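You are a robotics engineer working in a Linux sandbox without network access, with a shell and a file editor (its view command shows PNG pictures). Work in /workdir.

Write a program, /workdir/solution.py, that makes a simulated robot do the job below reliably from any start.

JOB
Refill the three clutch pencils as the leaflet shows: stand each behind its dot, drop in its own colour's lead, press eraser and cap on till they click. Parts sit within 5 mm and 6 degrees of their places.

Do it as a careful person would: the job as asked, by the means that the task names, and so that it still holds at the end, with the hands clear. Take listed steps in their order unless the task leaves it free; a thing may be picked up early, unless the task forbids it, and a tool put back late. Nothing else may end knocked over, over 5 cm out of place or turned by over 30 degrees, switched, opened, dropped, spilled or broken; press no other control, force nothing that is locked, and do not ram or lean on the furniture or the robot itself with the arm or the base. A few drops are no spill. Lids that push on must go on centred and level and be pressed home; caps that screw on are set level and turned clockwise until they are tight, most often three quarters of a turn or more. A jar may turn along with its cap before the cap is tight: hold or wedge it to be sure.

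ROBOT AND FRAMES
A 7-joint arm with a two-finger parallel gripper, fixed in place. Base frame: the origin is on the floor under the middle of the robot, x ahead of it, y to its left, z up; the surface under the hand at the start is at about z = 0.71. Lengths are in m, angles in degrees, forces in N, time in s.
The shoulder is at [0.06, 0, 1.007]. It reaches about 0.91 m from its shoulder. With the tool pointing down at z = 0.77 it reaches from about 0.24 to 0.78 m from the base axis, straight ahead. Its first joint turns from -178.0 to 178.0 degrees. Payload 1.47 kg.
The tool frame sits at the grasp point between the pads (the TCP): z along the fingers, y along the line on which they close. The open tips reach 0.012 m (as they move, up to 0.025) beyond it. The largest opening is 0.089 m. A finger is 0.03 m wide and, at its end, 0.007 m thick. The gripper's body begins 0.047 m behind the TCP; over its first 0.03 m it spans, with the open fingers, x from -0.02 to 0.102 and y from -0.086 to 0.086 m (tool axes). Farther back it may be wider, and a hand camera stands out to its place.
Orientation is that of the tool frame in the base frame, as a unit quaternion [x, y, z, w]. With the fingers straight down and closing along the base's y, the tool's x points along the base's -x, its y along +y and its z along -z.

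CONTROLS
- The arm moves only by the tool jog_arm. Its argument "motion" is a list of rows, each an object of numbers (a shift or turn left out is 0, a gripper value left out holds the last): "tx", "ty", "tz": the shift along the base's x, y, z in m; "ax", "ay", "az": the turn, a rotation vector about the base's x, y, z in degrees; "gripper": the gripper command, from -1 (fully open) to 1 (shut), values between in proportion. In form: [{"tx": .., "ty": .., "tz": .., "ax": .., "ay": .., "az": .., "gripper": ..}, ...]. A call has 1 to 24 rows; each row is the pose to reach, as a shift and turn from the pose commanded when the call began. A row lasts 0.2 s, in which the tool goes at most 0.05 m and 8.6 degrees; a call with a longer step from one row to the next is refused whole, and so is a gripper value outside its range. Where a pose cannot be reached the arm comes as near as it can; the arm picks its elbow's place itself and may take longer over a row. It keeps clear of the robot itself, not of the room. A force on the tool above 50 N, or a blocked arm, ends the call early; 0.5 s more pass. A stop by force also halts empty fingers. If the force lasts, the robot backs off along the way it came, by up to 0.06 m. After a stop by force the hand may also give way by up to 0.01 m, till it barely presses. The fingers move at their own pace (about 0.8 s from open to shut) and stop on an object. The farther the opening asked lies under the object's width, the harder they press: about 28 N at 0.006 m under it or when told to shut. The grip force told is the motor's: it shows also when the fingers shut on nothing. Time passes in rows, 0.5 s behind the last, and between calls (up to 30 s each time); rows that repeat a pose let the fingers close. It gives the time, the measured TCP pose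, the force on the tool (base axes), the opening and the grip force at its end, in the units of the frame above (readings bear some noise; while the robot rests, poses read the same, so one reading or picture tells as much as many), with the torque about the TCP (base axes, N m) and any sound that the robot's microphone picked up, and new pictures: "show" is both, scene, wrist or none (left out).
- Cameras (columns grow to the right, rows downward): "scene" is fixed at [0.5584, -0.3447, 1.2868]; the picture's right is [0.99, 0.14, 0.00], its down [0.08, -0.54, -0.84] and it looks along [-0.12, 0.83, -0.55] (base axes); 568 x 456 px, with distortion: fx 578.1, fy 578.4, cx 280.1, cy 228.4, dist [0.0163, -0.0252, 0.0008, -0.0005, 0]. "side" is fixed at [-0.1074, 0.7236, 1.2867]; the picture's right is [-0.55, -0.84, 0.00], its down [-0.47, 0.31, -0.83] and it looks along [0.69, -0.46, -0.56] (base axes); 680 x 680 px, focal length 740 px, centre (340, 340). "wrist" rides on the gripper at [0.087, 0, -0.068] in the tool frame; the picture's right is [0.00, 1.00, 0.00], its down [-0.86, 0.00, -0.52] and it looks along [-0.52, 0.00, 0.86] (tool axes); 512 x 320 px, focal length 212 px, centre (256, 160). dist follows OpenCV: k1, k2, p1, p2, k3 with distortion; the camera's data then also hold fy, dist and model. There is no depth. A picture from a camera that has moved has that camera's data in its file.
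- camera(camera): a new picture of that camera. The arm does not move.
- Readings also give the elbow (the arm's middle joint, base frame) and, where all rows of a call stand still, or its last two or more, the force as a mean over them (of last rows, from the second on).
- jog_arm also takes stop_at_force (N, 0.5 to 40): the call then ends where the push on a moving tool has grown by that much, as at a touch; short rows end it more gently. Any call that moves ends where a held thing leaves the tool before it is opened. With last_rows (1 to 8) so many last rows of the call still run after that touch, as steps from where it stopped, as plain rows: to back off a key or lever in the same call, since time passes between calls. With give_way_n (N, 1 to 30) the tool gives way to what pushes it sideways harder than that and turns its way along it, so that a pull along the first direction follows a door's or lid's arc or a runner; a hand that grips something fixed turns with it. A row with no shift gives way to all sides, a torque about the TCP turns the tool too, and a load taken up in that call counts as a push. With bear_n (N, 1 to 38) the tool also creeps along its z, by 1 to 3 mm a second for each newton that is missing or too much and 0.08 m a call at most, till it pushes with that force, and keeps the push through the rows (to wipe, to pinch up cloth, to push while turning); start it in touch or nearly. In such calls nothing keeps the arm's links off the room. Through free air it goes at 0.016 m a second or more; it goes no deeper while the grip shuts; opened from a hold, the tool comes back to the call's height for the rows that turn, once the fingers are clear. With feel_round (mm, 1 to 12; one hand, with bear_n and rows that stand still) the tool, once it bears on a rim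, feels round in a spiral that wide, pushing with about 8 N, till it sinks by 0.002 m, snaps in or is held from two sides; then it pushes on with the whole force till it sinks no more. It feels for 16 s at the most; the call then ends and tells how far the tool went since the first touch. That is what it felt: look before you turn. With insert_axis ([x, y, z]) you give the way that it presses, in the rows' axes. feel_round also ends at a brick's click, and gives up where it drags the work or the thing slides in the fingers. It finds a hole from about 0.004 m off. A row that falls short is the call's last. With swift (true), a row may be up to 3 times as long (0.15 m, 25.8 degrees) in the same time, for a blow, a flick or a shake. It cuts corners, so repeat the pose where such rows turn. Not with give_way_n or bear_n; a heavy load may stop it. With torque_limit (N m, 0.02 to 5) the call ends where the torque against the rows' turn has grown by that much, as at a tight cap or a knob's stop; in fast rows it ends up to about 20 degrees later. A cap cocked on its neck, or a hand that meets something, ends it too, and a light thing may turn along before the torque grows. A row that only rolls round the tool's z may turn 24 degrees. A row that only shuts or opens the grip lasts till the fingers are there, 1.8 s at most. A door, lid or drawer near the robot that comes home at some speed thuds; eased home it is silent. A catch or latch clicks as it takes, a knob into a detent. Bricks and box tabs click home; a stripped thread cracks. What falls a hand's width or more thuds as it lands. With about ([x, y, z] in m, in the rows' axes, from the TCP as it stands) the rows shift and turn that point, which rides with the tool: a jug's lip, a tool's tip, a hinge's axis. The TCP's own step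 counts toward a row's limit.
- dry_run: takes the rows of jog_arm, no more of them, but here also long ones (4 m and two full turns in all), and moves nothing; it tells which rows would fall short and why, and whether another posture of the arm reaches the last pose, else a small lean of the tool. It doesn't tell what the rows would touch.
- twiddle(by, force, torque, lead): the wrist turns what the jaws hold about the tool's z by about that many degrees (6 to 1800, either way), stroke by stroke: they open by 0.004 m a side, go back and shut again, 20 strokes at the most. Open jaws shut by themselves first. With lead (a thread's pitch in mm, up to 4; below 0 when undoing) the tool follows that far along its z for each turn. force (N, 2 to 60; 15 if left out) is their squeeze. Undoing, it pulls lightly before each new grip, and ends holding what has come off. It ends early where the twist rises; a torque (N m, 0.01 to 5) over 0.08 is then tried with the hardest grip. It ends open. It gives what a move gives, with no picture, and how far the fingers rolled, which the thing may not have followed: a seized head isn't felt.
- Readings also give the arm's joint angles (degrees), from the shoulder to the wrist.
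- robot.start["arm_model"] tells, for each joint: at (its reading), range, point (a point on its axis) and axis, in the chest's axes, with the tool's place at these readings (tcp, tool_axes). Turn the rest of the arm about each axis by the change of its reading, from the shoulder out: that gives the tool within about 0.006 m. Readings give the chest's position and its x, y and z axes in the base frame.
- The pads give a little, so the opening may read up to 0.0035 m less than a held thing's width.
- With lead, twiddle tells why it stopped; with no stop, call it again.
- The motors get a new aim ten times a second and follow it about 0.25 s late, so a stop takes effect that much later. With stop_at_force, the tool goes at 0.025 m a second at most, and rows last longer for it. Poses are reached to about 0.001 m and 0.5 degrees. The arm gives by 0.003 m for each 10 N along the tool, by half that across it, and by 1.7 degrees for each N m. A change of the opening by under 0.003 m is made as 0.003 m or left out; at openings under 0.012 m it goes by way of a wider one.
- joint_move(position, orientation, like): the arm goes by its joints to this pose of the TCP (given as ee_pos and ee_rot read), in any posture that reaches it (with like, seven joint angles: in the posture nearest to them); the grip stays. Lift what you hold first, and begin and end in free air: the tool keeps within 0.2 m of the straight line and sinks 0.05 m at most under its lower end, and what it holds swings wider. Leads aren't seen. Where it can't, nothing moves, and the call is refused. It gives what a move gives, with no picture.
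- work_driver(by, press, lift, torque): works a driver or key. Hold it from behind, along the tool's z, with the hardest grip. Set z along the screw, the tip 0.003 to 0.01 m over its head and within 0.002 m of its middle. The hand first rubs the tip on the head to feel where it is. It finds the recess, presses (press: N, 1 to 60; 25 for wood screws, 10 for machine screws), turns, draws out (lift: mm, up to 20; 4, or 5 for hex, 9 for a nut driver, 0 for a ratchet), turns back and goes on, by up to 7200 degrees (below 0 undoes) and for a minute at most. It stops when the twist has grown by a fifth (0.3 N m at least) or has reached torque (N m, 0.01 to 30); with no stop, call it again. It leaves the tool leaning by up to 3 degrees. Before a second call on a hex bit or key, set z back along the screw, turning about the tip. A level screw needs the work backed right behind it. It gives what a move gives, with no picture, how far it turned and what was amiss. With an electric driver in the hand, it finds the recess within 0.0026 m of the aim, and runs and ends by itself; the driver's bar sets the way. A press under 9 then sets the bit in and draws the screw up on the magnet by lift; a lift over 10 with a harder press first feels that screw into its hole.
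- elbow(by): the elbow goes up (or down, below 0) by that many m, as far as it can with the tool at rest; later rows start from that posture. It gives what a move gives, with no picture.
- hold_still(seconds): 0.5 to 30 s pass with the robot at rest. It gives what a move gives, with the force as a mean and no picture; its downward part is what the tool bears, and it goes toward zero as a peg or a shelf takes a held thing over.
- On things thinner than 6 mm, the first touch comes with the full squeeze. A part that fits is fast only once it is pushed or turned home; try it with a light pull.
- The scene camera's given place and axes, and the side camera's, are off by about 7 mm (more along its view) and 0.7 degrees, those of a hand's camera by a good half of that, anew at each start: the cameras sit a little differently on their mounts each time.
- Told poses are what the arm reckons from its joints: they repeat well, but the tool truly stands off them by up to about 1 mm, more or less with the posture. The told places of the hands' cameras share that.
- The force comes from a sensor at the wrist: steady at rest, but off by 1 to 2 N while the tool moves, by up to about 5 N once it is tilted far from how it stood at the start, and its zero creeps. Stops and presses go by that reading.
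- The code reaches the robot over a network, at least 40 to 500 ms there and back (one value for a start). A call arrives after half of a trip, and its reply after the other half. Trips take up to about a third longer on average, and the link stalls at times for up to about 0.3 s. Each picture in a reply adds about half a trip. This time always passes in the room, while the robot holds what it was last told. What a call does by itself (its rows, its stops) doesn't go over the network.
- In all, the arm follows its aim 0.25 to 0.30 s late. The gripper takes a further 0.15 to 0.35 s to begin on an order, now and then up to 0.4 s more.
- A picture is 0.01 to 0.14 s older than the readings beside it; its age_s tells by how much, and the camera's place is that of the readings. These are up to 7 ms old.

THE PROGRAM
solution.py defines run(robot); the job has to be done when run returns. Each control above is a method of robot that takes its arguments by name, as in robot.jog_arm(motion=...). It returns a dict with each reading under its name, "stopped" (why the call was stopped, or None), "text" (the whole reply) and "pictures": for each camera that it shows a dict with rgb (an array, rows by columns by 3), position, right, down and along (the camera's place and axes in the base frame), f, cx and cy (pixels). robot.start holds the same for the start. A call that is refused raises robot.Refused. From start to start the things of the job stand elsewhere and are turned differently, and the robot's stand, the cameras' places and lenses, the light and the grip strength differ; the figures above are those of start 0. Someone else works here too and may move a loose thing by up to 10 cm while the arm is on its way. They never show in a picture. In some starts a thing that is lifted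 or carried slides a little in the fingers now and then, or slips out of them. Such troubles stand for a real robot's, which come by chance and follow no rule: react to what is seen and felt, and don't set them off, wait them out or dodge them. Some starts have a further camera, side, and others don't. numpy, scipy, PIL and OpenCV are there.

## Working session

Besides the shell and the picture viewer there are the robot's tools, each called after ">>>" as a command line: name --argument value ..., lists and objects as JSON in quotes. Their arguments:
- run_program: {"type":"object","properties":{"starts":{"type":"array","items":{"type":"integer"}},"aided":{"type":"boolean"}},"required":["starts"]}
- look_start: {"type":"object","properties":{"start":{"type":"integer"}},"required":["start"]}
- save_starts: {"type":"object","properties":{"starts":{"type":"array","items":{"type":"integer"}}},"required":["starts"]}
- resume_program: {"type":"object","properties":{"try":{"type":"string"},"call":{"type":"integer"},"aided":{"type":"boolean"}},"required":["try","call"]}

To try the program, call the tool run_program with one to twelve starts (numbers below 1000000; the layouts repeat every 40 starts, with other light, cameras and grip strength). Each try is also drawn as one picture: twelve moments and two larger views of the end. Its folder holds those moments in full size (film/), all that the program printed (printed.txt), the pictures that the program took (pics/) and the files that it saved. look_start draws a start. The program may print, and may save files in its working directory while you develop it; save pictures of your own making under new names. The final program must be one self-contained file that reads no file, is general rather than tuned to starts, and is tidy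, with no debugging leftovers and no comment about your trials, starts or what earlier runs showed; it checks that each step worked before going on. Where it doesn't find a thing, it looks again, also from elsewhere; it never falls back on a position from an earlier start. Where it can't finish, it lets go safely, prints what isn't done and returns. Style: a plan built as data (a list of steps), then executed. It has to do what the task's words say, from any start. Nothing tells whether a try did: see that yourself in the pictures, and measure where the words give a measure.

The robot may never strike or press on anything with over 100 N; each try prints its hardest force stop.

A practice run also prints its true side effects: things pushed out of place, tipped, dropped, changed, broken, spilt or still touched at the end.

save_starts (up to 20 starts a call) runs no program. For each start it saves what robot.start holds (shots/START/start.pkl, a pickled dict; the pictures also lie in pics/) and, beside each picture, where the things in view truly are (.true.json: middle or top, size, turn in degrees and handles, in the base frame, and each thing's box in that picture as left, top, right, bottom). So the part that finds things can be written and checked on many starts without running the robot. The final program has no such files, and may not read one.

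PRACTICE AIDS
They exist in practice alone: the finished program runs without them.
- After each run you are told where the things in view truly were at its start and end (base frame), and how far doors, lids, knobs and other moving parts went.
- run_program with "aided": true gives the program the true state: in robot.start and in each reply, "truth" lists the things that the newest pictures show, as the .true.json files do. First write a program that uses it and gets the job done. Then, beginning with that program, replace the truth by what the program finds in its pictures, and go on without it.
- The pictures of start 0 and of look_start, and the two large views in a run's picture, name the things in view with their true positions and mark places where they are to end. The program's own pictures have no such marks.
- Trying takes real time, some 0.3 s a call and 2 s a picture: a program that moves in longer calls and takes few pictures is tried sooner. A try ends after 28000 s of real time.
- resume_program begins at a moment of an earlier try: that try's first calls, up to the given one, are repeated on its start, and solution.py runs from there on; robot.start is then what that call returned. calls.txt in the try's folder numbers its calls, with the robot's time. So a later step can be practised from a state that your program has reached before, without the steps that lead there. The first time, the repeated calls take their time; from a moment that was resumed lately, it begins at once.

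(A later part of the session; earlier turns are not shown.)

```bash
cd /workdir; ls; ls src exp tmp runs; wc -l src/*.py
```

```text
exp
pics
runs
shots
solution.py
src
start0
tmp
exp:
__pycache__
base.py
e1.py
e10.py
e11.py
e2.py
e3.py
e4.py
e5.py
e6.py
e7.py
e8.py
e9.py
lib.py
rec1.py

runs:
003_start0
004_start0
004_start1
004_start4
004_start7
005_start0
006_start0
007_start0
008_start0
009_start0
010_start0
011_start0
012_start0
013_start0
014_start0
015_start0
016_start0
017_start41
017_start43
018_start40
018_start42
018_start44
018_start46
018_start47
018_start49
018_start51
018_start52
018_start53
018_start55
018_start59
018_start73

src:
__pycache__
a_geometry.py
b_kinematics.py
c_shapes.py
d_arm.py
f_planner.py

tmp:
a.png
b.png
cal1.py
cal2.py
lay0.png
lay1.png
layouts.py
lg.sh
mont.py
ov.py
overlay.py
overview.py
recs.py
recview.py
show.py
t.py
viz.py
  102 src/a_geometry.py
   98 src/b_kinematics.py
  145 src/c_shapes.py
   53 src/d_arm.py
  114 src/f_planner.py
  512 total
```

```bash
cd /workdir; cat src/a_geometry.py src/b_kinematics.py src/c_shapes.py
```

```text
import math
from dataclasses import dataclass, field
from functools import cache, cached_property
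from itertools import product

import cv2
import numpy as np
from scipy.ndimage import map_coordinates
from scipy.optimize import least_squares
from scipy.spatial.transform import Rotation

MM = 0.001
UP = np.array([0.0, 0.0, 1.0])


# --------------------------------------------------------------------------- geometry

def unit(v):
    v = np.asarray(v, float)
    return v / np.linalg.norm(v, axis=-1, keepdims=True)


def length(v):
    return float(np.linalg.norm(v))


def heading(deg):
    return np.array([math.cos(math.radians(deg)), math.sin(math.radians(deg)), 0.0])


def bearing(v):
    return math.degrees(math.atan2(v[1], v[0]))


def wrap(deg):
    return (deg + 180.0) % 360.0 - 180.0


def angle_between(a, b):
    return math.degrees(math.acos(np.clip(unit(a) @ unit(b), -1.0, 1.0)))


def turn(axis, deg):
    return Rotation.from_rotvec(unit(axis) * math.radians(deg)).as_matrix()


def turn_vector(rot):
    return np.degrees(Rotation.from_matrix(rot).as_rotvec())


def shortest_turn(a, b):
    """The least rotation that takes direction a to direction b."""
    axis = np.cross(a, b)
    return turn(axis, angle_between(a, b)) if length(axis) > 1e-9 else np.eye(3)


def across(axis):
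    """Two unit vectors square to axis and to each other."""
    u = unit(np.cross(UP if abs(axis[2]) < 0.9 else [1.0, 0.0, 0.0], axis))
    return u, np.cross(axis, u)


def hand_axes(side, lean, roll=0.0):
    """Tool axes with the camera on bearing `side`; `lean` swings the fingers that way from straight down."""
    h, a = heading(side), math.radians(lean)
    z = h * math.sin(a) - UP * math.cos(a)
    x = h * math.cos(a) + UP * math.sin(a)
    rot = np.column_stack([x, np.cross(z, x), z])
    return turn(h, roll) @ rot if roll else rot


@dataclass
class Pose:
    pos: np.ndarray
    rot: np.ndarray

    def to_world(self, local):
        return np.asarray(local) @ self.rot.T + self.pos

    def to_local(self, world):
        return (np.asarray(world) - self.pos) @ self.rot

    def carrying(self, local):
        """The pose in the world of something that has the pose `local` in this frame."""
        return Pose(self.to_world(local.pos), self.rot @ local.rot)

    def seeing(self, world):
        """The pose in this frame of something that has the pose `world`."""
        return Pose(self.to_local(world.pos), self.rot.T @ world.rot)

    def shifted(self, by):
        return Pose(self.pos + by, self.rot)

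    def toward(self, other, share):
        spin = Rotation.from_matrix(other.rot @ self.rot.T).as_rotvec()
        return Pose(self.pos + share * (other.pos - self.pos),
                    Rotation.from_rotvec(share * spin).as_matrix() @ self.rot)


def pose_with(local, world, rot):
    """The tool pose of orientation rot that has the tool point `local` at `world`."""
    return Pose(np.asarray(world) - rot @ np.asarray(local), rot)
from a_geometry import *


# --------------------------------------------------------------------------- the arm's model

def spins(axis, radians):
    """Rotation matrices about the y (1) or z (2) axis."""
    c, s = np.cos(radians), np.sin(radians)
    i, j = (2, 0) if axis == 1 else (0, 1)
    out = np.zeros(np.shape(c) + (3, 3))
    out[..., axis, axis] = 1.0
    out[..., i, i], out[..., i, j], out[..., j, i], out[..., j, j] = c, -s, s, c
    return out


class Kinematics:
    """Forward and inverse kinematics of the arm, whose joints turn about z, y, z, y, z, y, z."""

    # Within these joint angles the wrist never has to flip and the camera stays clear of the forearm.
    EASY = ((-90, -70, -100, 20, -125, -55, -165), (170, 100, 100, 155, 125, 160, 165))

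    def __init__(self, start):
        model = start["arm_model"]
        ranges = np.array(model["range"], float) + [8.0, -8.0]
        self.limits = np.column_stack([np.maximum(ranges[:, 0], self.EASY[0]), np.minimum(ranges[:, 1], self.EASY[1])])
        points = np.array(model["point"] + [model["tcp"]]) + start["chest position"]
        links = self.link_axes(np.array(model["at"])[None])
        self.shoulder = points[1]
        self.upper = (points[3] - points[1]) @ links[2][0]
        self.fore = (points[5] - points[3]) @ links[3][0]
        self.hand = (points[7] - points[5]) @ links[5][0]
        self.tool_axes = links[6][0].T @ Rotation.from_matrix(np.array(model["tool_axes"]).T).as_matrix()

    @staticmethod
    def link_axes(angles):
        links, rot = [], np.eye(3)
        for i, angle in enumerate(np.radians(angles).T):
            rot = rot @ spins(2 - i % 2, angle)
            links.append(rot)
        return links

    def forward(self, angles):
        """Elbows, wrists and tool poses of the postures (n x 7)."""
        links = self.link_axes(np.atleast_2d(angles))
        elbow = self.shoulder + links[2] @ self.upper
        wrist = elbow + links[3] @ self.fore
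        tools = [Pose(p, r) for p, r in zip(wrist + links[5] @ self.hand, links[6] @ self.tool_axes)]
        return elbow, wrist, tools

    def postures(self, pose):
        """All postures within the joints' ranges that reach the pose, sampled along the last joint."""
        q7 = np.radians(np.tile(np.arange(-170.0, 170.1, 2.0), 2))
        branch = np.repeat([1.0, -1.0], len(q7) // 2)
        link6 = pose.rot @ self.tool_axes.T @ spins(2, -q7)
        span = pose.pos - link6 @ self.hand - self.shoulder
        a, b, c = length(self.upper), length(self.fore), np.linalg.norm(span, axis=1)
        bend = (c * c - a * a - b * b) / (2 * a * b)
        q4 = (np.arccos(np.clip(bend, -1, 1)) + math.atan2(self.upper[0], self.upper[2])
              - math.atan2(self.fore[0], self.fore[2]))
        chord = self.upper + spins(1, q4) @ self.fore
        beta = np.arctan2(chord[:, 0], chord[:, 2])
        d, axis6 = span / c[:, None], link6[:, :, 1]
        along = np.sum(d * axis6, 1)
        e = axis6 - along[:, None] * d
        size = np.maximum(np.linalg.norm(e, axis=1), 1e-9)
        e /= size[:, None]
        cos = -along / np.tan(q4 - beta) / size
        ok = (np.abs(bend) < 1) & (np.abs(cos) <= 1)
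        m = cos[:, None] * e + (branch * np.sqrt(np.clip(1 - cos * cos, 0, 1)))[:, None] * np.cross(d, e)
        y3, z3 = np.cross(d, m), np.cos(beta)[:, None] * d - np.sin(beta)[:, None] * m
        link3 = np.stack([np.cross(y3, z3), y3, z3], 2)
        rest = (link3 @ spins(1, q4)).transpose(0, 2, 1) @ link6
        q = np.degrees(np.column_stack([
            np.arctan2(z3[:, 1], z3[:, 0]), np.arccos(np.clip(z3[:, 2], -1, 1)),
            np.arctan2(link3[:, 2, 1], -link3[:, 2, 0]), q4, np.arctan2(-rest[:, 0, 1], rest[:, 1, 1]),
            np.arctan2(-rest[:, 2, 0], rest[:, 2, 2]), q7]))[ok]
        mirrored = q * [1, -1, 1, 1, 1, 1, 1] + [180, 0, 180, 0, 0, 0, 0]
        mirrored[:, [0, 2]] = wrap(mirrored[:, [0, 2]])
        q = np.vstack([q, mirrored])
        q[:, 5] = (q[:, 5] + 140.0) % 360.0 - 140.0
        return q[np.all((q > self.limits[:, 0]) & (q < self.limits[:, 1]), 1)]

    def strain(self, q):
        """How awkward postures are: joints near their ends, the elbow swung aside, the arm stretched."""
        room = np.minimum(q - self.limits[:, 0], self.limits[:, 1] - q)
        swing = np.degrees(np.arcsin(np.abs(np.sin(np.radians(q[:, 1])) * np.sin(np.radians(q[:, 2])))))
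        return (np.sum(np.clip(1 - room / 30.0, 0, 1) ** 2, 1) * 4 + (swing / 35.0) ** 2 + (q[:, 2] / 110.0) ** 2
                + (q[:, 4] / 170.0) ** 2)

    def posture(self, pose, near=None, pull=1.0):
        """The easiest posture for the pose (close to `near`, if given) and its cost, or (None, inf)."""
        q = self.postures(pose)
        if not len(q):
            return None, math.inf
        cost = self.strain(q)
        if near is not None:
            cost = cost + pull * np.sum(((q - near) / 150.0) ** 2, 1)
        return q[np.argmin(cost)], float(cost.min())
from b_kinematics import *
from scipy.spatial import ConvexHull


# --------------------------------------------------------------------------- shapes (sizes in mm)

COLOURS = ("pink", "blue", "green")
FIXTURES = ("stand", "rack", "rest", "leaflet")
FINGER_EDGE = 15.4 * MM
WIDE_OPEN = 0.0887


class Convex:
    """A convex piece of a thing, in the thing's own frame, and the colour that it shows."""

    def __init__(self, corners, colour=None):
        self.corners, self.colour = np.array(corners, float) * MM, colour
        planes = ConvexHull(self.corners).equations
        self.planes = planes[np.unique(planes.round(5), axis=0, return_index=True)[1]]

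    def distance(self, points):
        return np.max(points @ self.planes[:, :3].T + self.planes[:, 3], -1)

    def hides(self, eye, points, margin):
        """Which lines of sight from the eye to the points pass through the piece, grown by the margin."""
        at_eye = self.planes[:, :3] @ eye + self.planes[:, 3] - margin
        slope = (points - eye) @ self.planes[:, :3].T
        crossing = -at_eye / np.where(np.abs(slope) < 1e-12, 1e-12, slope)
        enter = np.max(np.where(slope < 0, crossing, 0.0), 1)
        return enter < np.min(np.where(slope >= 0, crossing, 1.0), 1).clip(None, 1.0)


def box(x, y, z, colour=None):
    return Convex([(a, b, c) for a in x for b in y for c in z], colour)


def round_piece(z, diameter, colour=None, at=(0.0, 0.0)):
    """A cylinder or cone along z."""
    ring = np.array([heading(a)[:2] for a in range(0, 360, 15)]) / 2
    return Convex([(*(at + p * d), h) for h, d in zip(z, np.broadcast_to(diameter, len(z))) for p in ring], colour)


@cache
def part_pieces(kind, colour):
    """The parts stand on their origin as they do in the finished pencil."""
    if kind == "pencil":
        return [round_piece((0, 8), 7, "white"), round_piece((8, 22), (7, 14), colour),
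                round_piece((22, 57), 15, colour), round_piece((57, 112), 14, colour),
                round_piece((112, 126), 9, "white")]
    if kind == "lead":
        return [round_piece((0, 95), 5.6, colour)]
    if kind == "eraser":
        return [round_piece((0, 6), 5.5, "white"), round_piece((6, 16), 8, "white")]
    return [round_piece((0, 28), 14, colour)]


@cache
def fixture_pieces(kind):
    """The fixtures stand on their origin; y points away from their front."""
    if kind == "stand":
        holes = [round_piece((56, 56.05), 16.3, "dark", (x, 4)) for x in (-50, 0, 50)]
        dots = [round_piece((56, 56.05), 13.5, c, (x, -21)) for x, c in zip((-50, 0, 50), COLOURS)]
        return [box((-85, 85), (-32, 32), (0, 56)), box((-88, 88), (-35, 35), (0, 6))] + holes + dots
    if kind == "rack":
        tubes = [round_piece((11, 50), 11, "teal", (x, 50)) for x in (-45, 0, 45)]
        pegs = [round_piece((11, 25), 7, None, (x, -50)) for x in (-45, 0, 45)]
        return [box((-75, 75), (-75, 75), (0, 11), "brown")] + tubes + pegs
    if kind == "rest":
        return [box((-80, 80), (-75, 75), (0, 6), "brown")] + [box((x - 4, x + 4), (-72, 72), (6, 27)) for x in (-28, 29)]
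    return [Convex([(x, y, z) for x in (-210, 210) for y, z in ((-96, 0), (96, 0), (96, 265))], "white")]


def fingertip(opening):
    """How far the fingertips reach beyond the TCP."""
    return (math.sqrt(55.0 ** 2 - (opening / MM / 2 - 8.9) ** 2) - 30.04) * MM


def hand_boxes(opening):
    """Boxes (x, y, z ranges) round the fingers, the gripper's body, the camera and the wrist."""
    gap, tip = opening / MM / 2, fingertip(opening) / MM
    finger = [((-15.4, 15.4), (gap, gap + 7), (tip - 20, tip)), ((-15.4, 15.4), (gap, gap + 13), (tip - 40, tip - 20)),
              ((-19, 19), (gap, gap + 34), (tip - 72, tip - 40)), ((-19, 19), (0, max(gap + 34, 64)), (-115, tip - 72))]
    mirrored = [(x, (-y[1], -y[0]), z) for x, y, z in finger]
    return finger + mirrored + [
        ((-21, 21), (-30, 30), (-75, -47)), ((-55, 38), (-38, 38), (-115, -72)), ((-45, 45), (-52, 52), (-160, -115)),
        ((70, 107), (-18, 18), (-99, -58)), ((35, 90), (-8, 8), (-135, -90)), ((-48, 48), (-48, 48), (-290, -160))]


@cache
def hand_pieces(opening):
    return [box(*ranges) for ranges in hand_boxes(opening)]


@cache
def hand_cloud(opening):
    """Points all over the hand, closest together at the fingertips."""
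    clouds = []
    for ranges in hand_boxes(opening):
        step = np.interp(ranges[2][1], (-170, -60, 10), (16, 7, 2.5))
        ticks = [np.linspace(lo, hi, math.ceil((hi - lo) / step) + 1) for lo, hi in ranges]
        grid = np.stack(np.meshgrid(*ticks), -1).reshape(-1, 3)
        clouds.append(grid[np.any(grid[:, :, None] == np.array(ranges), (1, 2))])
    return np.vstack(clouds) * MM


@dataclass(eq=False)
class Thing:
    kind: str
    colour: str
    pose: Pose

    def __str__(self):
        return f"the {self.kind}" if self.kind in FIXTURES + ("eraser",) else f"the {self.colour} {self.kind}"

    @property
    def pieces(self):
        return fixture_pieces(self.kind) if self.kind in FIXTURES else part_pieces(self.kind, self.colour)

    @property
    def corners(self):
        return np.vstack([piece.corners for piece in self.pieces])

    @property
    def axis(self):
        return self.pose.rot[:, 2]

    @property
    def middle(self):
        return self.at(self.pieces[-1].corners[:, 2].max() / 2)

    def at(self, height):
        return self.pose.pos + height * self.axis

    def posed(self, pose):
        return Thing(self.kind, self.colour, pose)

    def distance(self, points, within=0.03):
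        """How near the points come to the thing, as far as that is less than `within`."""
        local, corners = self.pose.to_local(points), self.corners
        local = local[np.all((local > corners.min(0) - within) & (local < corners.max(0) + within), 1)]
        return min(piece.distance(local).min(initial=within) for piece in self.pieces)

    def hides(self, eye, points, margin=0.0):
        eye, points = self.pose.to_local(eye), self.pose.to_local(points)
        return np.any([piece.hides(eye, points, margin) for piece in self.pieces], 0)
```

```bash
cd /workdir; cat src/d_arm.py src/f_planner.py exp/rec1.py
```

```text
from c_shapes import *


# --------------------------------------------------------------------------- the arm

class Trouble(Exception):
    """Something didn't go as planned."""


def tool_pose(reply):
    return Pose(np.array(reply["ee_pos"]), Rotation.from_quat(reply["ee_rot"]).as_matrix())


class Arm:
    """The robot's controls, and its newest readings."""

    def __init__(self, robot):
        self.robot, self.clicks = robot, 0
        self.note(robot.start)

    def note(self, reply):
        self.pose, self.joints = tool_pose(reply), np.array(reply["joint angles"])
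        self.opening, self.squeeze = reply["opening"], reply["gripper_force"]
        self.clicks += any(sound in str(reply.get("heard")) for sound in ("snap", "click"))
        return reply

    def jog(self, shift=(0, 0, 0), spin=(0, 0, 0), step=0.03, rest=0, **options):
        count = max(math.ceil(length(shift) / step), math.ceil(length(spin) / 7.0), 1)
        shares = np.r_[np.arange(1, count + 1) / count, np.ones(rest)]
        if len(shares) > 24:
            self.jog(np.divide(shift, 2), np.divide(spin, 2), step, **options)
            return self.jog(np.divide(shift, 2), np.divide(spin, 2), step, rest, **options)
        rows = [dict(zip(("tx", "ty", "tz", "ax", "ay", "az"), (share * np.r_[shift, spin]).tolist()))
                for share in shares]
        return self.note(self.robot.jog_arm(motion=rows, **options))

    def move(self, pose, **options):
        return self.jog(pose.pos - self.pose.pos, turn_vector(pose.rot @ self.pose.rot.T), **options)

    def swing(self, pose, posture):
        """A move by the joints; tells whether the robot took it on."""
        try:
            self.note(self.robot.joint_move(position=pose.pos.tolist(), like=posture.tolist(),
                                            orientation=Rotation.from_matrix(pose.rot).as_quat().tolist()))
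        except self.robot.Refused:
            return False
        return True

    def grip(self, opening):
        self.note(self.robot.jog_arm(motion=[{"gripper": float(np.clip(1 - 2 * opening / WIDE_OPEN, -1, 1))}]))

    def picture(self):
        return self.jog(show="wrist")["pictures"]["wrist"]
from d_arm import *


# --------------------------------------------------------------------------- planning

TABLE = 0.7105
BERTH = {"leaflet": 12 * MM, "stand": 1.5 * MM, "rack": 0.3 * MM, "rest": 1.5 * MM,
         "pencil": 2 * MM, "lead": 3 * MM, "eraser": 0.5 * MM, "cap": 0.5 * MM}


def cheapest(options, judge):
    """The best result of judge(option) -> (extra cost, result) over (cost, option) pairs, and its cost."""
    best, lowest = None, math.inf
    for cost, option in sorted(options, key=lambda pair: pair[0]):
        if cost + 0.6 >= lowest:
            break
        extra, result = judge(option)
        if cost + extra < lowest:
            best, lowest = result, cost + extra
    return lowest, best


@dataclass
class Station:
    """A pose to work in, which the hand comes down to from a pose above everything."""
    pose: Pose
    above: Pose
    posture: np.ndarray


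class Planner:
    """Knows where the things are, and finds poses and ways that keep the hand off them."""

    def __init__(self, start):
        self.kinematics = Kinematics(start)
        self.things, self.shunned = [], []
        self.table = TABLE

    def cloud(self, opening, load=None):
        hand = hand_cloud(round(opening, 3))
        return hand if load is None else np.vstack([hand, load.pose.to_world(load.corners)])

    def room(self, pose, cloud, ignore=()):
        """The free space between the hand and the things, less the berth that each is given."""
        points = pose.to_world(cloud)
        low = points[points[:, 2] < self.table + 0.17]
        return min([thing.distance(points if thing.kind == "leaflet" else low) - BERTH[thing.kind]
                    for thing in self.things if thing not in ignore], default=0.03)

    def forearm_room(self, posture):
        elbow, wrist, _ = self.kinematics.forward(posture)
        line = np.linspace(elbow[0], wrist[0], 8)
        return min([line[:, 2].min() - self.table - 0.08] +
                   [thing.distance(line, 0.2) - 0.075 for thing in self.things])

    def above(self, pose, cloud):
        """The pose raised till the hand and its load are over all that stands on the table, but for the leaflet."""
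        lowest = pose.to_world(cloud)[:, 2].min()
        return pose.shifted(UP * max(0.0, self.table + 0.175 - lowest))

    def station(self, pose, opening, load=None, ignore=(), room=0.0):
        """The cost of working in the pose and its station, or (inf, None)."""
        failed = math.inf, None
        if any(length(pose.pos - p.pos) < 0.04 and length(turn_vector(pose.rot @ p.rot.T)) < 20 for p in self.shunned):
            return failed
        hand = self.cloud(opening)
        if pose.to_world(hand)[:, 2].min() < self.table + room - 0.1 * MM:
            return failed
        posture, strain = self.kinematics.posture(pose)
        if posture is None or strain > 6 or self.forearm_room(posture) < 0:
            return failed
        free = self.room(pose, hand, ignore) - room
        if free < 0:
            return failed
        above = self.above(pose, self.cloud(opening, load))
        high_posture, high_strain = self.kinematics.posture(above, posture)
        if high_posture is None or np.abs(high_posture - posture).max() > 70:
            return failed
        return max(strain, high_strain) + max(0.0, 1 - free / (5 * MM)), Station(pose, above, high_posture)

    def routes(self, start, goal, cloud):
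        """Clear ways by the joints, as lists of postures; the later ones draw the arm back and up."""
        back = np.array([0, -1.0, 0, 0, 0, 0, 0])
        ways = [[goal]] + [[(start + goal) / 2 + by * back, goal] for by in (10, 25)]
        for way in ways + [[start + by * back, goal + by * back, goal] for by in (12, 25, 40)]:
            legs = zip([start] + way, way)
            path = np.vstack([np.linspace(a, b, int(np.abs(b - a).max() / 8) + 2)[1:] for a, b in legs])[:-1]
            poses = self.kinematics.forward(path)[2] if len(path) else []
            if all(p.to_world(cloud)[:, 2].min() > self.table + 0.12 and self.room(p, cloud) > 8 * MM for p in poses):
                yield way

    def viewpoint(self, mount, target, side, height, distance, ignore=()):
        """A station from which the camera sees the target, about from that bearing, elevation and distance."""
        grips = [hand_axes(s, lean) for s in range(0, 360, 20) for lean in (-30, -15, 0, 15, 30, 45, 60, 75)]
        cameras = np.array(grips) @ mount.rot
        options = []
        for aside, higher in product((0, -20, 20, -45, 45, -80, 80, 180), (0, 15, -15, 30)):
            elevation = math.radians(np.clip(height + higher, 25, 90))
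            out = heading(side + aside) * math.cos(elevation) + UP * math.sin(elevation)
            x, y, z = (-out @ cameras).T
            off = (abs(aside) * math.cos(math.radians(height)) + abs(higher)) / 12.0
            for i in np.flatnonzero((np.abs(x) < 0.5 * z) & (y > -0.5 * z) & (y < 0.15 * z)):
                options += [(off + 3 * (x[i] ** 2 + (y[i] + 0.1) ** 2) + 6 * math.log(far),
                             (target + out * distance * far, grips[i])) for far in (1, 1.2, 1.5, 2, 2.6)]
        others = [thing for thing in self.things if thing not in ignore]

        def judge(option):
            eye, rot = option
            cost, station = self.station(pose_with(mount.pos, eye, rot), WIDE_OPEN, room=14 * MM)
            if station and any(thing.hides(eye, target[None], 2 * MM)[0] for thing in others):
                cost += 6
            return cost, station

        return cheapest(options, judge)[1]
import sys,pickle,time; sys.path.insert(0,'/workdir/src')
from f_planner import *
np.set_printoptions(suppress=True,precision=1,linewidth=200)
LOG=open('log.txt','w')
def log(*a): print(*a,file=LOG,flush=True)
def run(robot):
    a=Arm(robot); P=Planner(robot.start); L=[]; TR={}
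    w=robot.start['pictures']['wrist']; mount=a.pose.seeing(Pose(w['position'],np.column_stack([w['right'],w['down'],w['along']])))
    def truth(r):
        for t in r.get('truth',[]):
            for k in list(TR):
                if k[0]==t['name'] and length(np.array(k[1])-t['centre'])<0.004: del TR[k]
            TR[(t['name'],tuple(t['centre']))]=t
        P.things=[]
        for t in TR.values():
            k={'pencil stand':'stand','pencil rest':'rest','refill rack':'rack','pencil leaflet':'leaflet'}.get(t['name']); c=np.array(t['centre'])
            if k: P.things.append(Thing(k,None,Pose(np.r_[c[:2],.71],turn(UP,t['yaw']))))
            if t['name']=='colour lead': P.things.append(Thing('lead','pink',Pose(c-UP*.0475,np.eye(3))))
    truth(robot.start)
    def go(st):
        cl=P.cloud(a.opening); up=P.above(a.pose,cl)
        if up.pos[2]>a.pose.pos[2]+.002: a.move(up)
        for way in P.routes(a.joints,st.posture,cl):
            if all(a.swing(P.kinematics.forward(q)[2][0] if q is not st.posture else st.above,q) for q in way): break
            log('refused',a.joints,way)
        else: log('NO ROUTE',a.joints,st.posture); return False
        if length(st.pose.pos-a.pose.pos)>.003: r=a.move(st.pose,rest=1); 
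        log('  at',len(way),(a.pose.pos-st.pose.pos)*1000,st.posture.round(),a.joints.round())
        return True
    def pic(tag):
        r=a.jog(show='wrist'); truth(r); L.append((tag,{k:v for k,v in r.items() if k!='text'}))
    def view(tag,target,side,height,dist):
        t=time.process_time(); st=P.viewpoint(mount,target,side,height,dist,[t for t in P.things if t.kind=='stand' and tag=='stand']); log(tag,'plan %.2f'%(time.process_time()-t))
        if st is None: log('none'); return
        if go(st): pic(tag)
    sh=P.kinematics.shoulder*[1,1,0]
    for b in (45,75,15):
        T=pose_with(mount.pos,sh+heading(b)*.45+UP*1.16,hand_axes(b,40)); st=P.station(T,WIDE_OPEN)[1]
        if go(st): pic('sweep')
    log([t.kind for t in P.things])
    get=lambda k:[t for t in P.things if t.kind==k][0]
    s=get('stand'); b=bearing(s.pose.pos-sh)
    for da,h,d in ((180,60,.2),(110,55,.2),(40,70,.2),(0,90,.16),(-40,70,.2),(-110,55,.2)): view('stand',s.at(.056),b+da,h,d)
    for k in ('rest','rack'):
        if not any(t.kind==k for t in P.things): log('no',k); continue
        s=get(k); b=bearing(s.pose.pos-sh)
        for da,h,d in ((110,60,.26),(180,80,.26),(-110,60,.26)): view(k,s.at(.03),b+da,h,d)
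    for t in list(TR.values()):
        if t['name']=='eraser plug' or t['name']=='push cap' and t['tilt']>40:
            for da in (90,-90): view(t['name'][0],np.array(t['centre']),t['yaw']+da,70 if t['name'][0]=='e' else 50,.14)
    pickle.dump((robot.start,L,list(TR.values())),open('rec.pkl','wb'))
```

```bash
cd /workdir; cat tmp/cal2.py tmp/recs.py tmp/recview.py tmp/layouts.py tmp/mont.py; cd tmp; python recview.py 42 0,1,2,3,4,5,9,10,11,12,13,14
```

```text
import pickle,sys,numpy as np,cv2
sys.path.insert(0,'tmp')
from layouts import things
from scipy.spatial.transform import Rotation as Rot
from scipy.optimize import least_squares
from scipy.ndimage import map_coordinates
np.set_printoptions(suppress=True,linewidth=200,precision=2)
def proj(C,c,P,f=211.7,k=0,cx=256,cy=160):
    X=(P-c)@C; u=X[:,:2]/X[:,2:]; u=u*(1+k*(u**2).sum(1,keepdims=True)); return u*f+[cx,cy]
def standpts(x,g):
    a=x[3]; u=np.array([np.cos(a),np.sin(a),0]); v=np.array([-u[1],u[0],0])
    return np.array([x[:3]+u*i*g[0]+v*j for j in (g[1],g[2]) for i in(-1,0,1)])
def detect(w,P0):
    C=np.column_stack([w['right'],w['down'],w['along']]); c=w['position']
    # rectify on plane
    ctr=P0.mean(0); res=0.0004; n=400
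    g=(np.arange(n)-n/2)*res; X,Y=np.meshgrid(g,g); P=np.c_[X.ravel()+ctr[0],Y.ravel()+ctr[1],np.full(n*n,ctr[2])]
    uv=proj(C,c,P).reshape(n,n,2).astype(np.float32)
    im=cv2.remap(w['rgb'].astype(np.float32),uv[...,0],uv[...,1],cv2.INTER_CUBIC)
    m=im.min(2); out=[]
    k=np.zeros((61,61),np.float32); rr=np.hypot(*np.mgrid[-30:31,-30:31]); k[rr<16]=-1/(rr<16).sum(); k[(rr>21)&(rr<28)]=1/((rr>21)&(rr<28)).sum()
    S=cv2.filter2D(m,-1,k); ij=((P0-ctr)[:,:2]/res+n/2)
    best=max(((sum(S[int(p[1]+dy),int(p[0]+dx)] for p in ij),dx,dy) for dx in range(-30,31) for dy in range(-30,31)))
    for p in ij+best[1:]:
        for it in range(3):
            th=np.arange(48)*np.pi/24; r=np.arange(10,28,.25)
            pr=map_coordinates(m,[p[1]+np.outer(np.sin(th),r),p[0]+np.outer(np.cos(th),r)],order=1)
            lo=np.median(pr[:,:12],1,keepdims=True); hi=np.median(pr[:,-12:],1,keepdims=True)
            al=np.clip((hi-pr)/np.maximum(hi-lo,1),0,1); al=np.clip((al-.5)*2+.5,0,1); rad=10+al.sum(1)*.25
            A=np.c_[np.cos(th),np.sin(th),np.ones(48)]; s=np.linalg.lstsq(A,rad,rcond=None)[0]; p=p+s[:2]; rms=np.std(rad-A@s)
        Pw=np.r_[(p-n/2)*res+ctr[:2],ctr[2]]
        out.append((proj(C,c,Pw[None])[0],rms,s[2]*res*2000,(hi-lo).min()))
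    return out
for run,s in [('004',0),('004',1),('004',4),('004',7)]:
    L=pickle.load(open(f'runs/{run}_start{s}/rec.pkl','rb'))[1:17]
    st=[t for t in things(s) if t['name']=='pencil stand'][0]
    x0=np.array(st['centre'][:2]+[0.766,np.radians(st['yaw'])]); g0=np.array([0.05,0.004,-0.021])
    obs=[]
    for tag,r in L:
        d=detect(r['pictures']['wrist'],standpts(x0,g0)); ok=[i for i in range(6) if d[i][1]<0.7 and d[i][3]>15]
        obs.append((r,ok,np.array([d[i][0] for i in ok]).reshape(-1,2),[d[i][2] for i in ok]))
    print('start',s,[len(o[1]) for o in obs],np.array(obs[1][3]))
    C0=np.column_stack([[0,1,0],[-0.8562,0,-0.5166],[-0.5166,0,0.8562]])
    for mode in ('tool','cam'):
      for free in (0,1):
        def f(x,split=False):
            P=standpts(x[6:10],[0.05,x[10],-0.021]); out=[]
            for r,ok,uv,_ in obs:
                w=r['pictures']['wrist']; C=np.column_stack([w['right'],w['down'],w['along']]); R=C@C0.T
                if mode=='tool': R=Rot.from_quat(r['ee_rot']).as_matrix(); C=R@C0; c=r['ee_pos']+R@np.array([0.0864,0,-0.067])
                else: c=w['position']
                C2=Rot.from_rotvec(R@x[3:6]).as_matrix()@C
                out.append((proj(C2,c+R@x[:3],P[ok],211.7*(1+free*x[11]),free*x[12],255.5,159.5)-uv).ravel())
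            return out if split else np.concatenate(out)
        sol=least_squares(f,np.r_[np.zeros(6),x0,0.004,0,0],loss='soft_l1',f_scale=.5,x_scale=1e-3); x=sol.x
        print(mode,free,'rms px',round(np.sqrt(np.mean(sol.fun**2)),2),'mount mm',x[:3]*1000,'deg',np.degrees(x[3:6]),'stand',(x[6:9]-x0[:3])*1000,round(np.degrees(x[9]-x0[3]),2),round(x[10]*1000,2),'f,k',x[11:]*100)
        if free and s==0: print(np.array([e.reshape(-1,2).mean(0) if len(e) else [0,0] for e in f(x,True)]).T)
import sys,pickle,glob; sys.path.insert(0,'/workdir/src')
from f_planner import *
np.set_printoptions(suppress=True,precision=2,linewidth=200)
def recs(only=None):
    for d in sorted(glob.glob('/workdir/runs/01[78]_start*')):
        s=int(d.split('start')[1])
        if only and s not in only: continue
        yield (s,*pickle.load(open(d+'/rec.pkl','rb')))
def tr(T,name): return [t for t in T if t['name']==name]
import sys,pickle,glob,cv2,numpy as np
d=sorted(glob.glob(f'runs/*_start{sys.argv[1]}'))[-1]
st,L,T=pickle.load(open(d+'/rec.pkl','rb'))
idx=[int(i) for i in sys.argv[2].split(',')]
ims=[cv2.putText(L[i][1]['pictures']['wrist']['rgb'][:,:,::-1].copy(),f'{i} {L[i][0]}',(5,15),0,.5,(0,255,255)) for i in idx]
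while len(ims)%3: ims.append(ims[0]*0)
cv2.imwrite('tmp/a.png',np.vstack([np.hstack(ims[i:i+3]) for i in range(0,len(ims),3)]))
import json,pickle,numpy as np,glob,cv2
def things(s):
    T={}
    for f in glob.glob(f'shots/{s}/pics/*.true.json'):
        for t in json.load(open(f))['things']:
            T[(t['name'],tuple(t['centre']))]=t
    return [T[k] for k in sorted(T)]
if __name__=='__main__':
  names=set()
  tiles=[]
  for s in range(40):
    T=things(s)
    im=np.full((400,500,3),255,np.uint8)
    P=lambda x,y:(int((x+0.05)*480),int(400-(y+0.08)*480))
    for t in T:
        names.add(t['name'])
        c=np.array(t['centre'][:2]);a=np.radians(t['yaw']);sx,sy,sz=t['size']
        if t['tilt']>45: sx,sy=sz,sy
        u=np.array([np.cos(a),np.sin(a)]);v=np.array([-u[1],u[0]])
        pts=np.array([P(*(c+u*i*sx/2+v*j*sy/2)) for i,j in[(1,1),(1,-1),(-1,-1),(-1,1)]])
        col={'eraser plug':(0,0,255),'push cap':(255,0,0),'colour lead':(0,150,0)}.get(t['name'],(0,0,0))
        cv2.polylines(im,[pts],True,col,2 if t['tilt']>45 and sz<.05 else 1)
    cv2.circle(im,P(0.06,0),5,(0,0,0),-1)
    cv2.putText(im,str(s),(10,30),0,1,(0,0,0),2)
    cv2.rectangle(im,(0,0),(499,399),(128,128,128))
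    tiles.append(im)
    g=lambda n:[t for t in T if t['name']==n]
    print(s,'stand',[(t['centre'][:2],t['yaw']) for t in g('pencil stand')],'rest',[(t['centre'][:2],t['yaw']) for t in g('pencil rest')],'rack',[(t['centre'][:2],t['yaw']) for t in g('refill rack')],'leaf',[(t['centre'][:2],t['yaw']) for t in g('pencil leaflet')],'E',[(t['tilt'],t['centre'][2]) for t in g('eraser plug')],'C',[(t['tilt'],t['centre'][2]) for t in g('push cap')],'L',[t['tilt'] for t in g('colour lead')],'P',[t['yaw'] for t in g('clutch pencil')])
  print(names)
  for k in range(2):
    cv2.imwrite(f'tmp/lay{k}.png',np.vstack([np.hstack(tiles[k*20+r*4:k*20+r*4+4]) for r in range(5)]))
import sys,cv2,numpy as np
out=sys.argv[1]; cols=int(sys.argv[2]); sc=float(sys.argv[3]); fs=sys.argv[4:]
ims=[]
for f in fs:
    crop=None
    if ':' in f: f,c=f.split(':'); crop=list(map(int,c.split(',')))
    m=cv2.imread(f)
    if crop: m=m[crop[1]:crop[3],crop[0]:crop[2]]
    m=cv2.resize(m,None,fx=sc,fy=sc,interpolation=cv2.INTER_CUBIC)
    cv2.putText(m,f.split('/')[-1][:-4],(4,14),0,.5,(0,255,255),1); ims.append(m)
h=max(m.shape[0] for m in ims); w=max(m.shape[1] for m in ims)
W=np.zeros((h*((len(ims)+cols-1)//cols),w*cols,3),np.uint8)
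for i,m in enumerate(ims): W[i//cols*h:i//cols*h+m.shape[0],i%cols*w:i%cols*w+m.shape[1]]=m
cv2.imwrite(out,W)Traceback (most recent call last):
  File "/workdir/tmp/recview.py", line 2, in <module>
    d=sorted(glob.glob(f'runs/*_start{sys.argv[1]}'))[-1]
      ~~~~~~~~~~~~~~~~~~~~~~~~~~~~~~~~~~~~~~~~~~~~~~~^^^^
IndexError: list index out of range
```

View /workdir/start0/pics/000_scene.png

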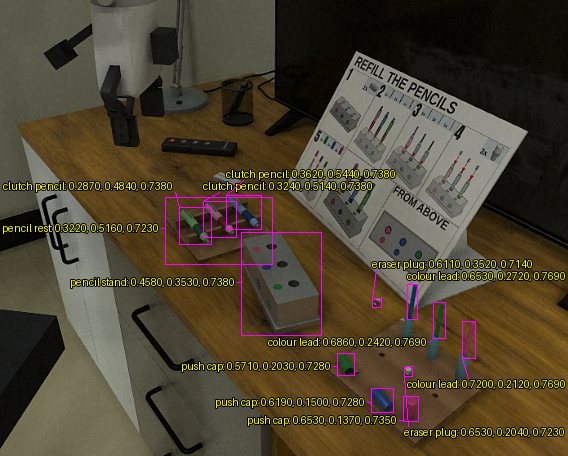

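```bash
cd /workdir; python tmp/recview.py 42 0,1,2,3,4,5,9,10,11,12,13,14
```

```text
(no output)
```

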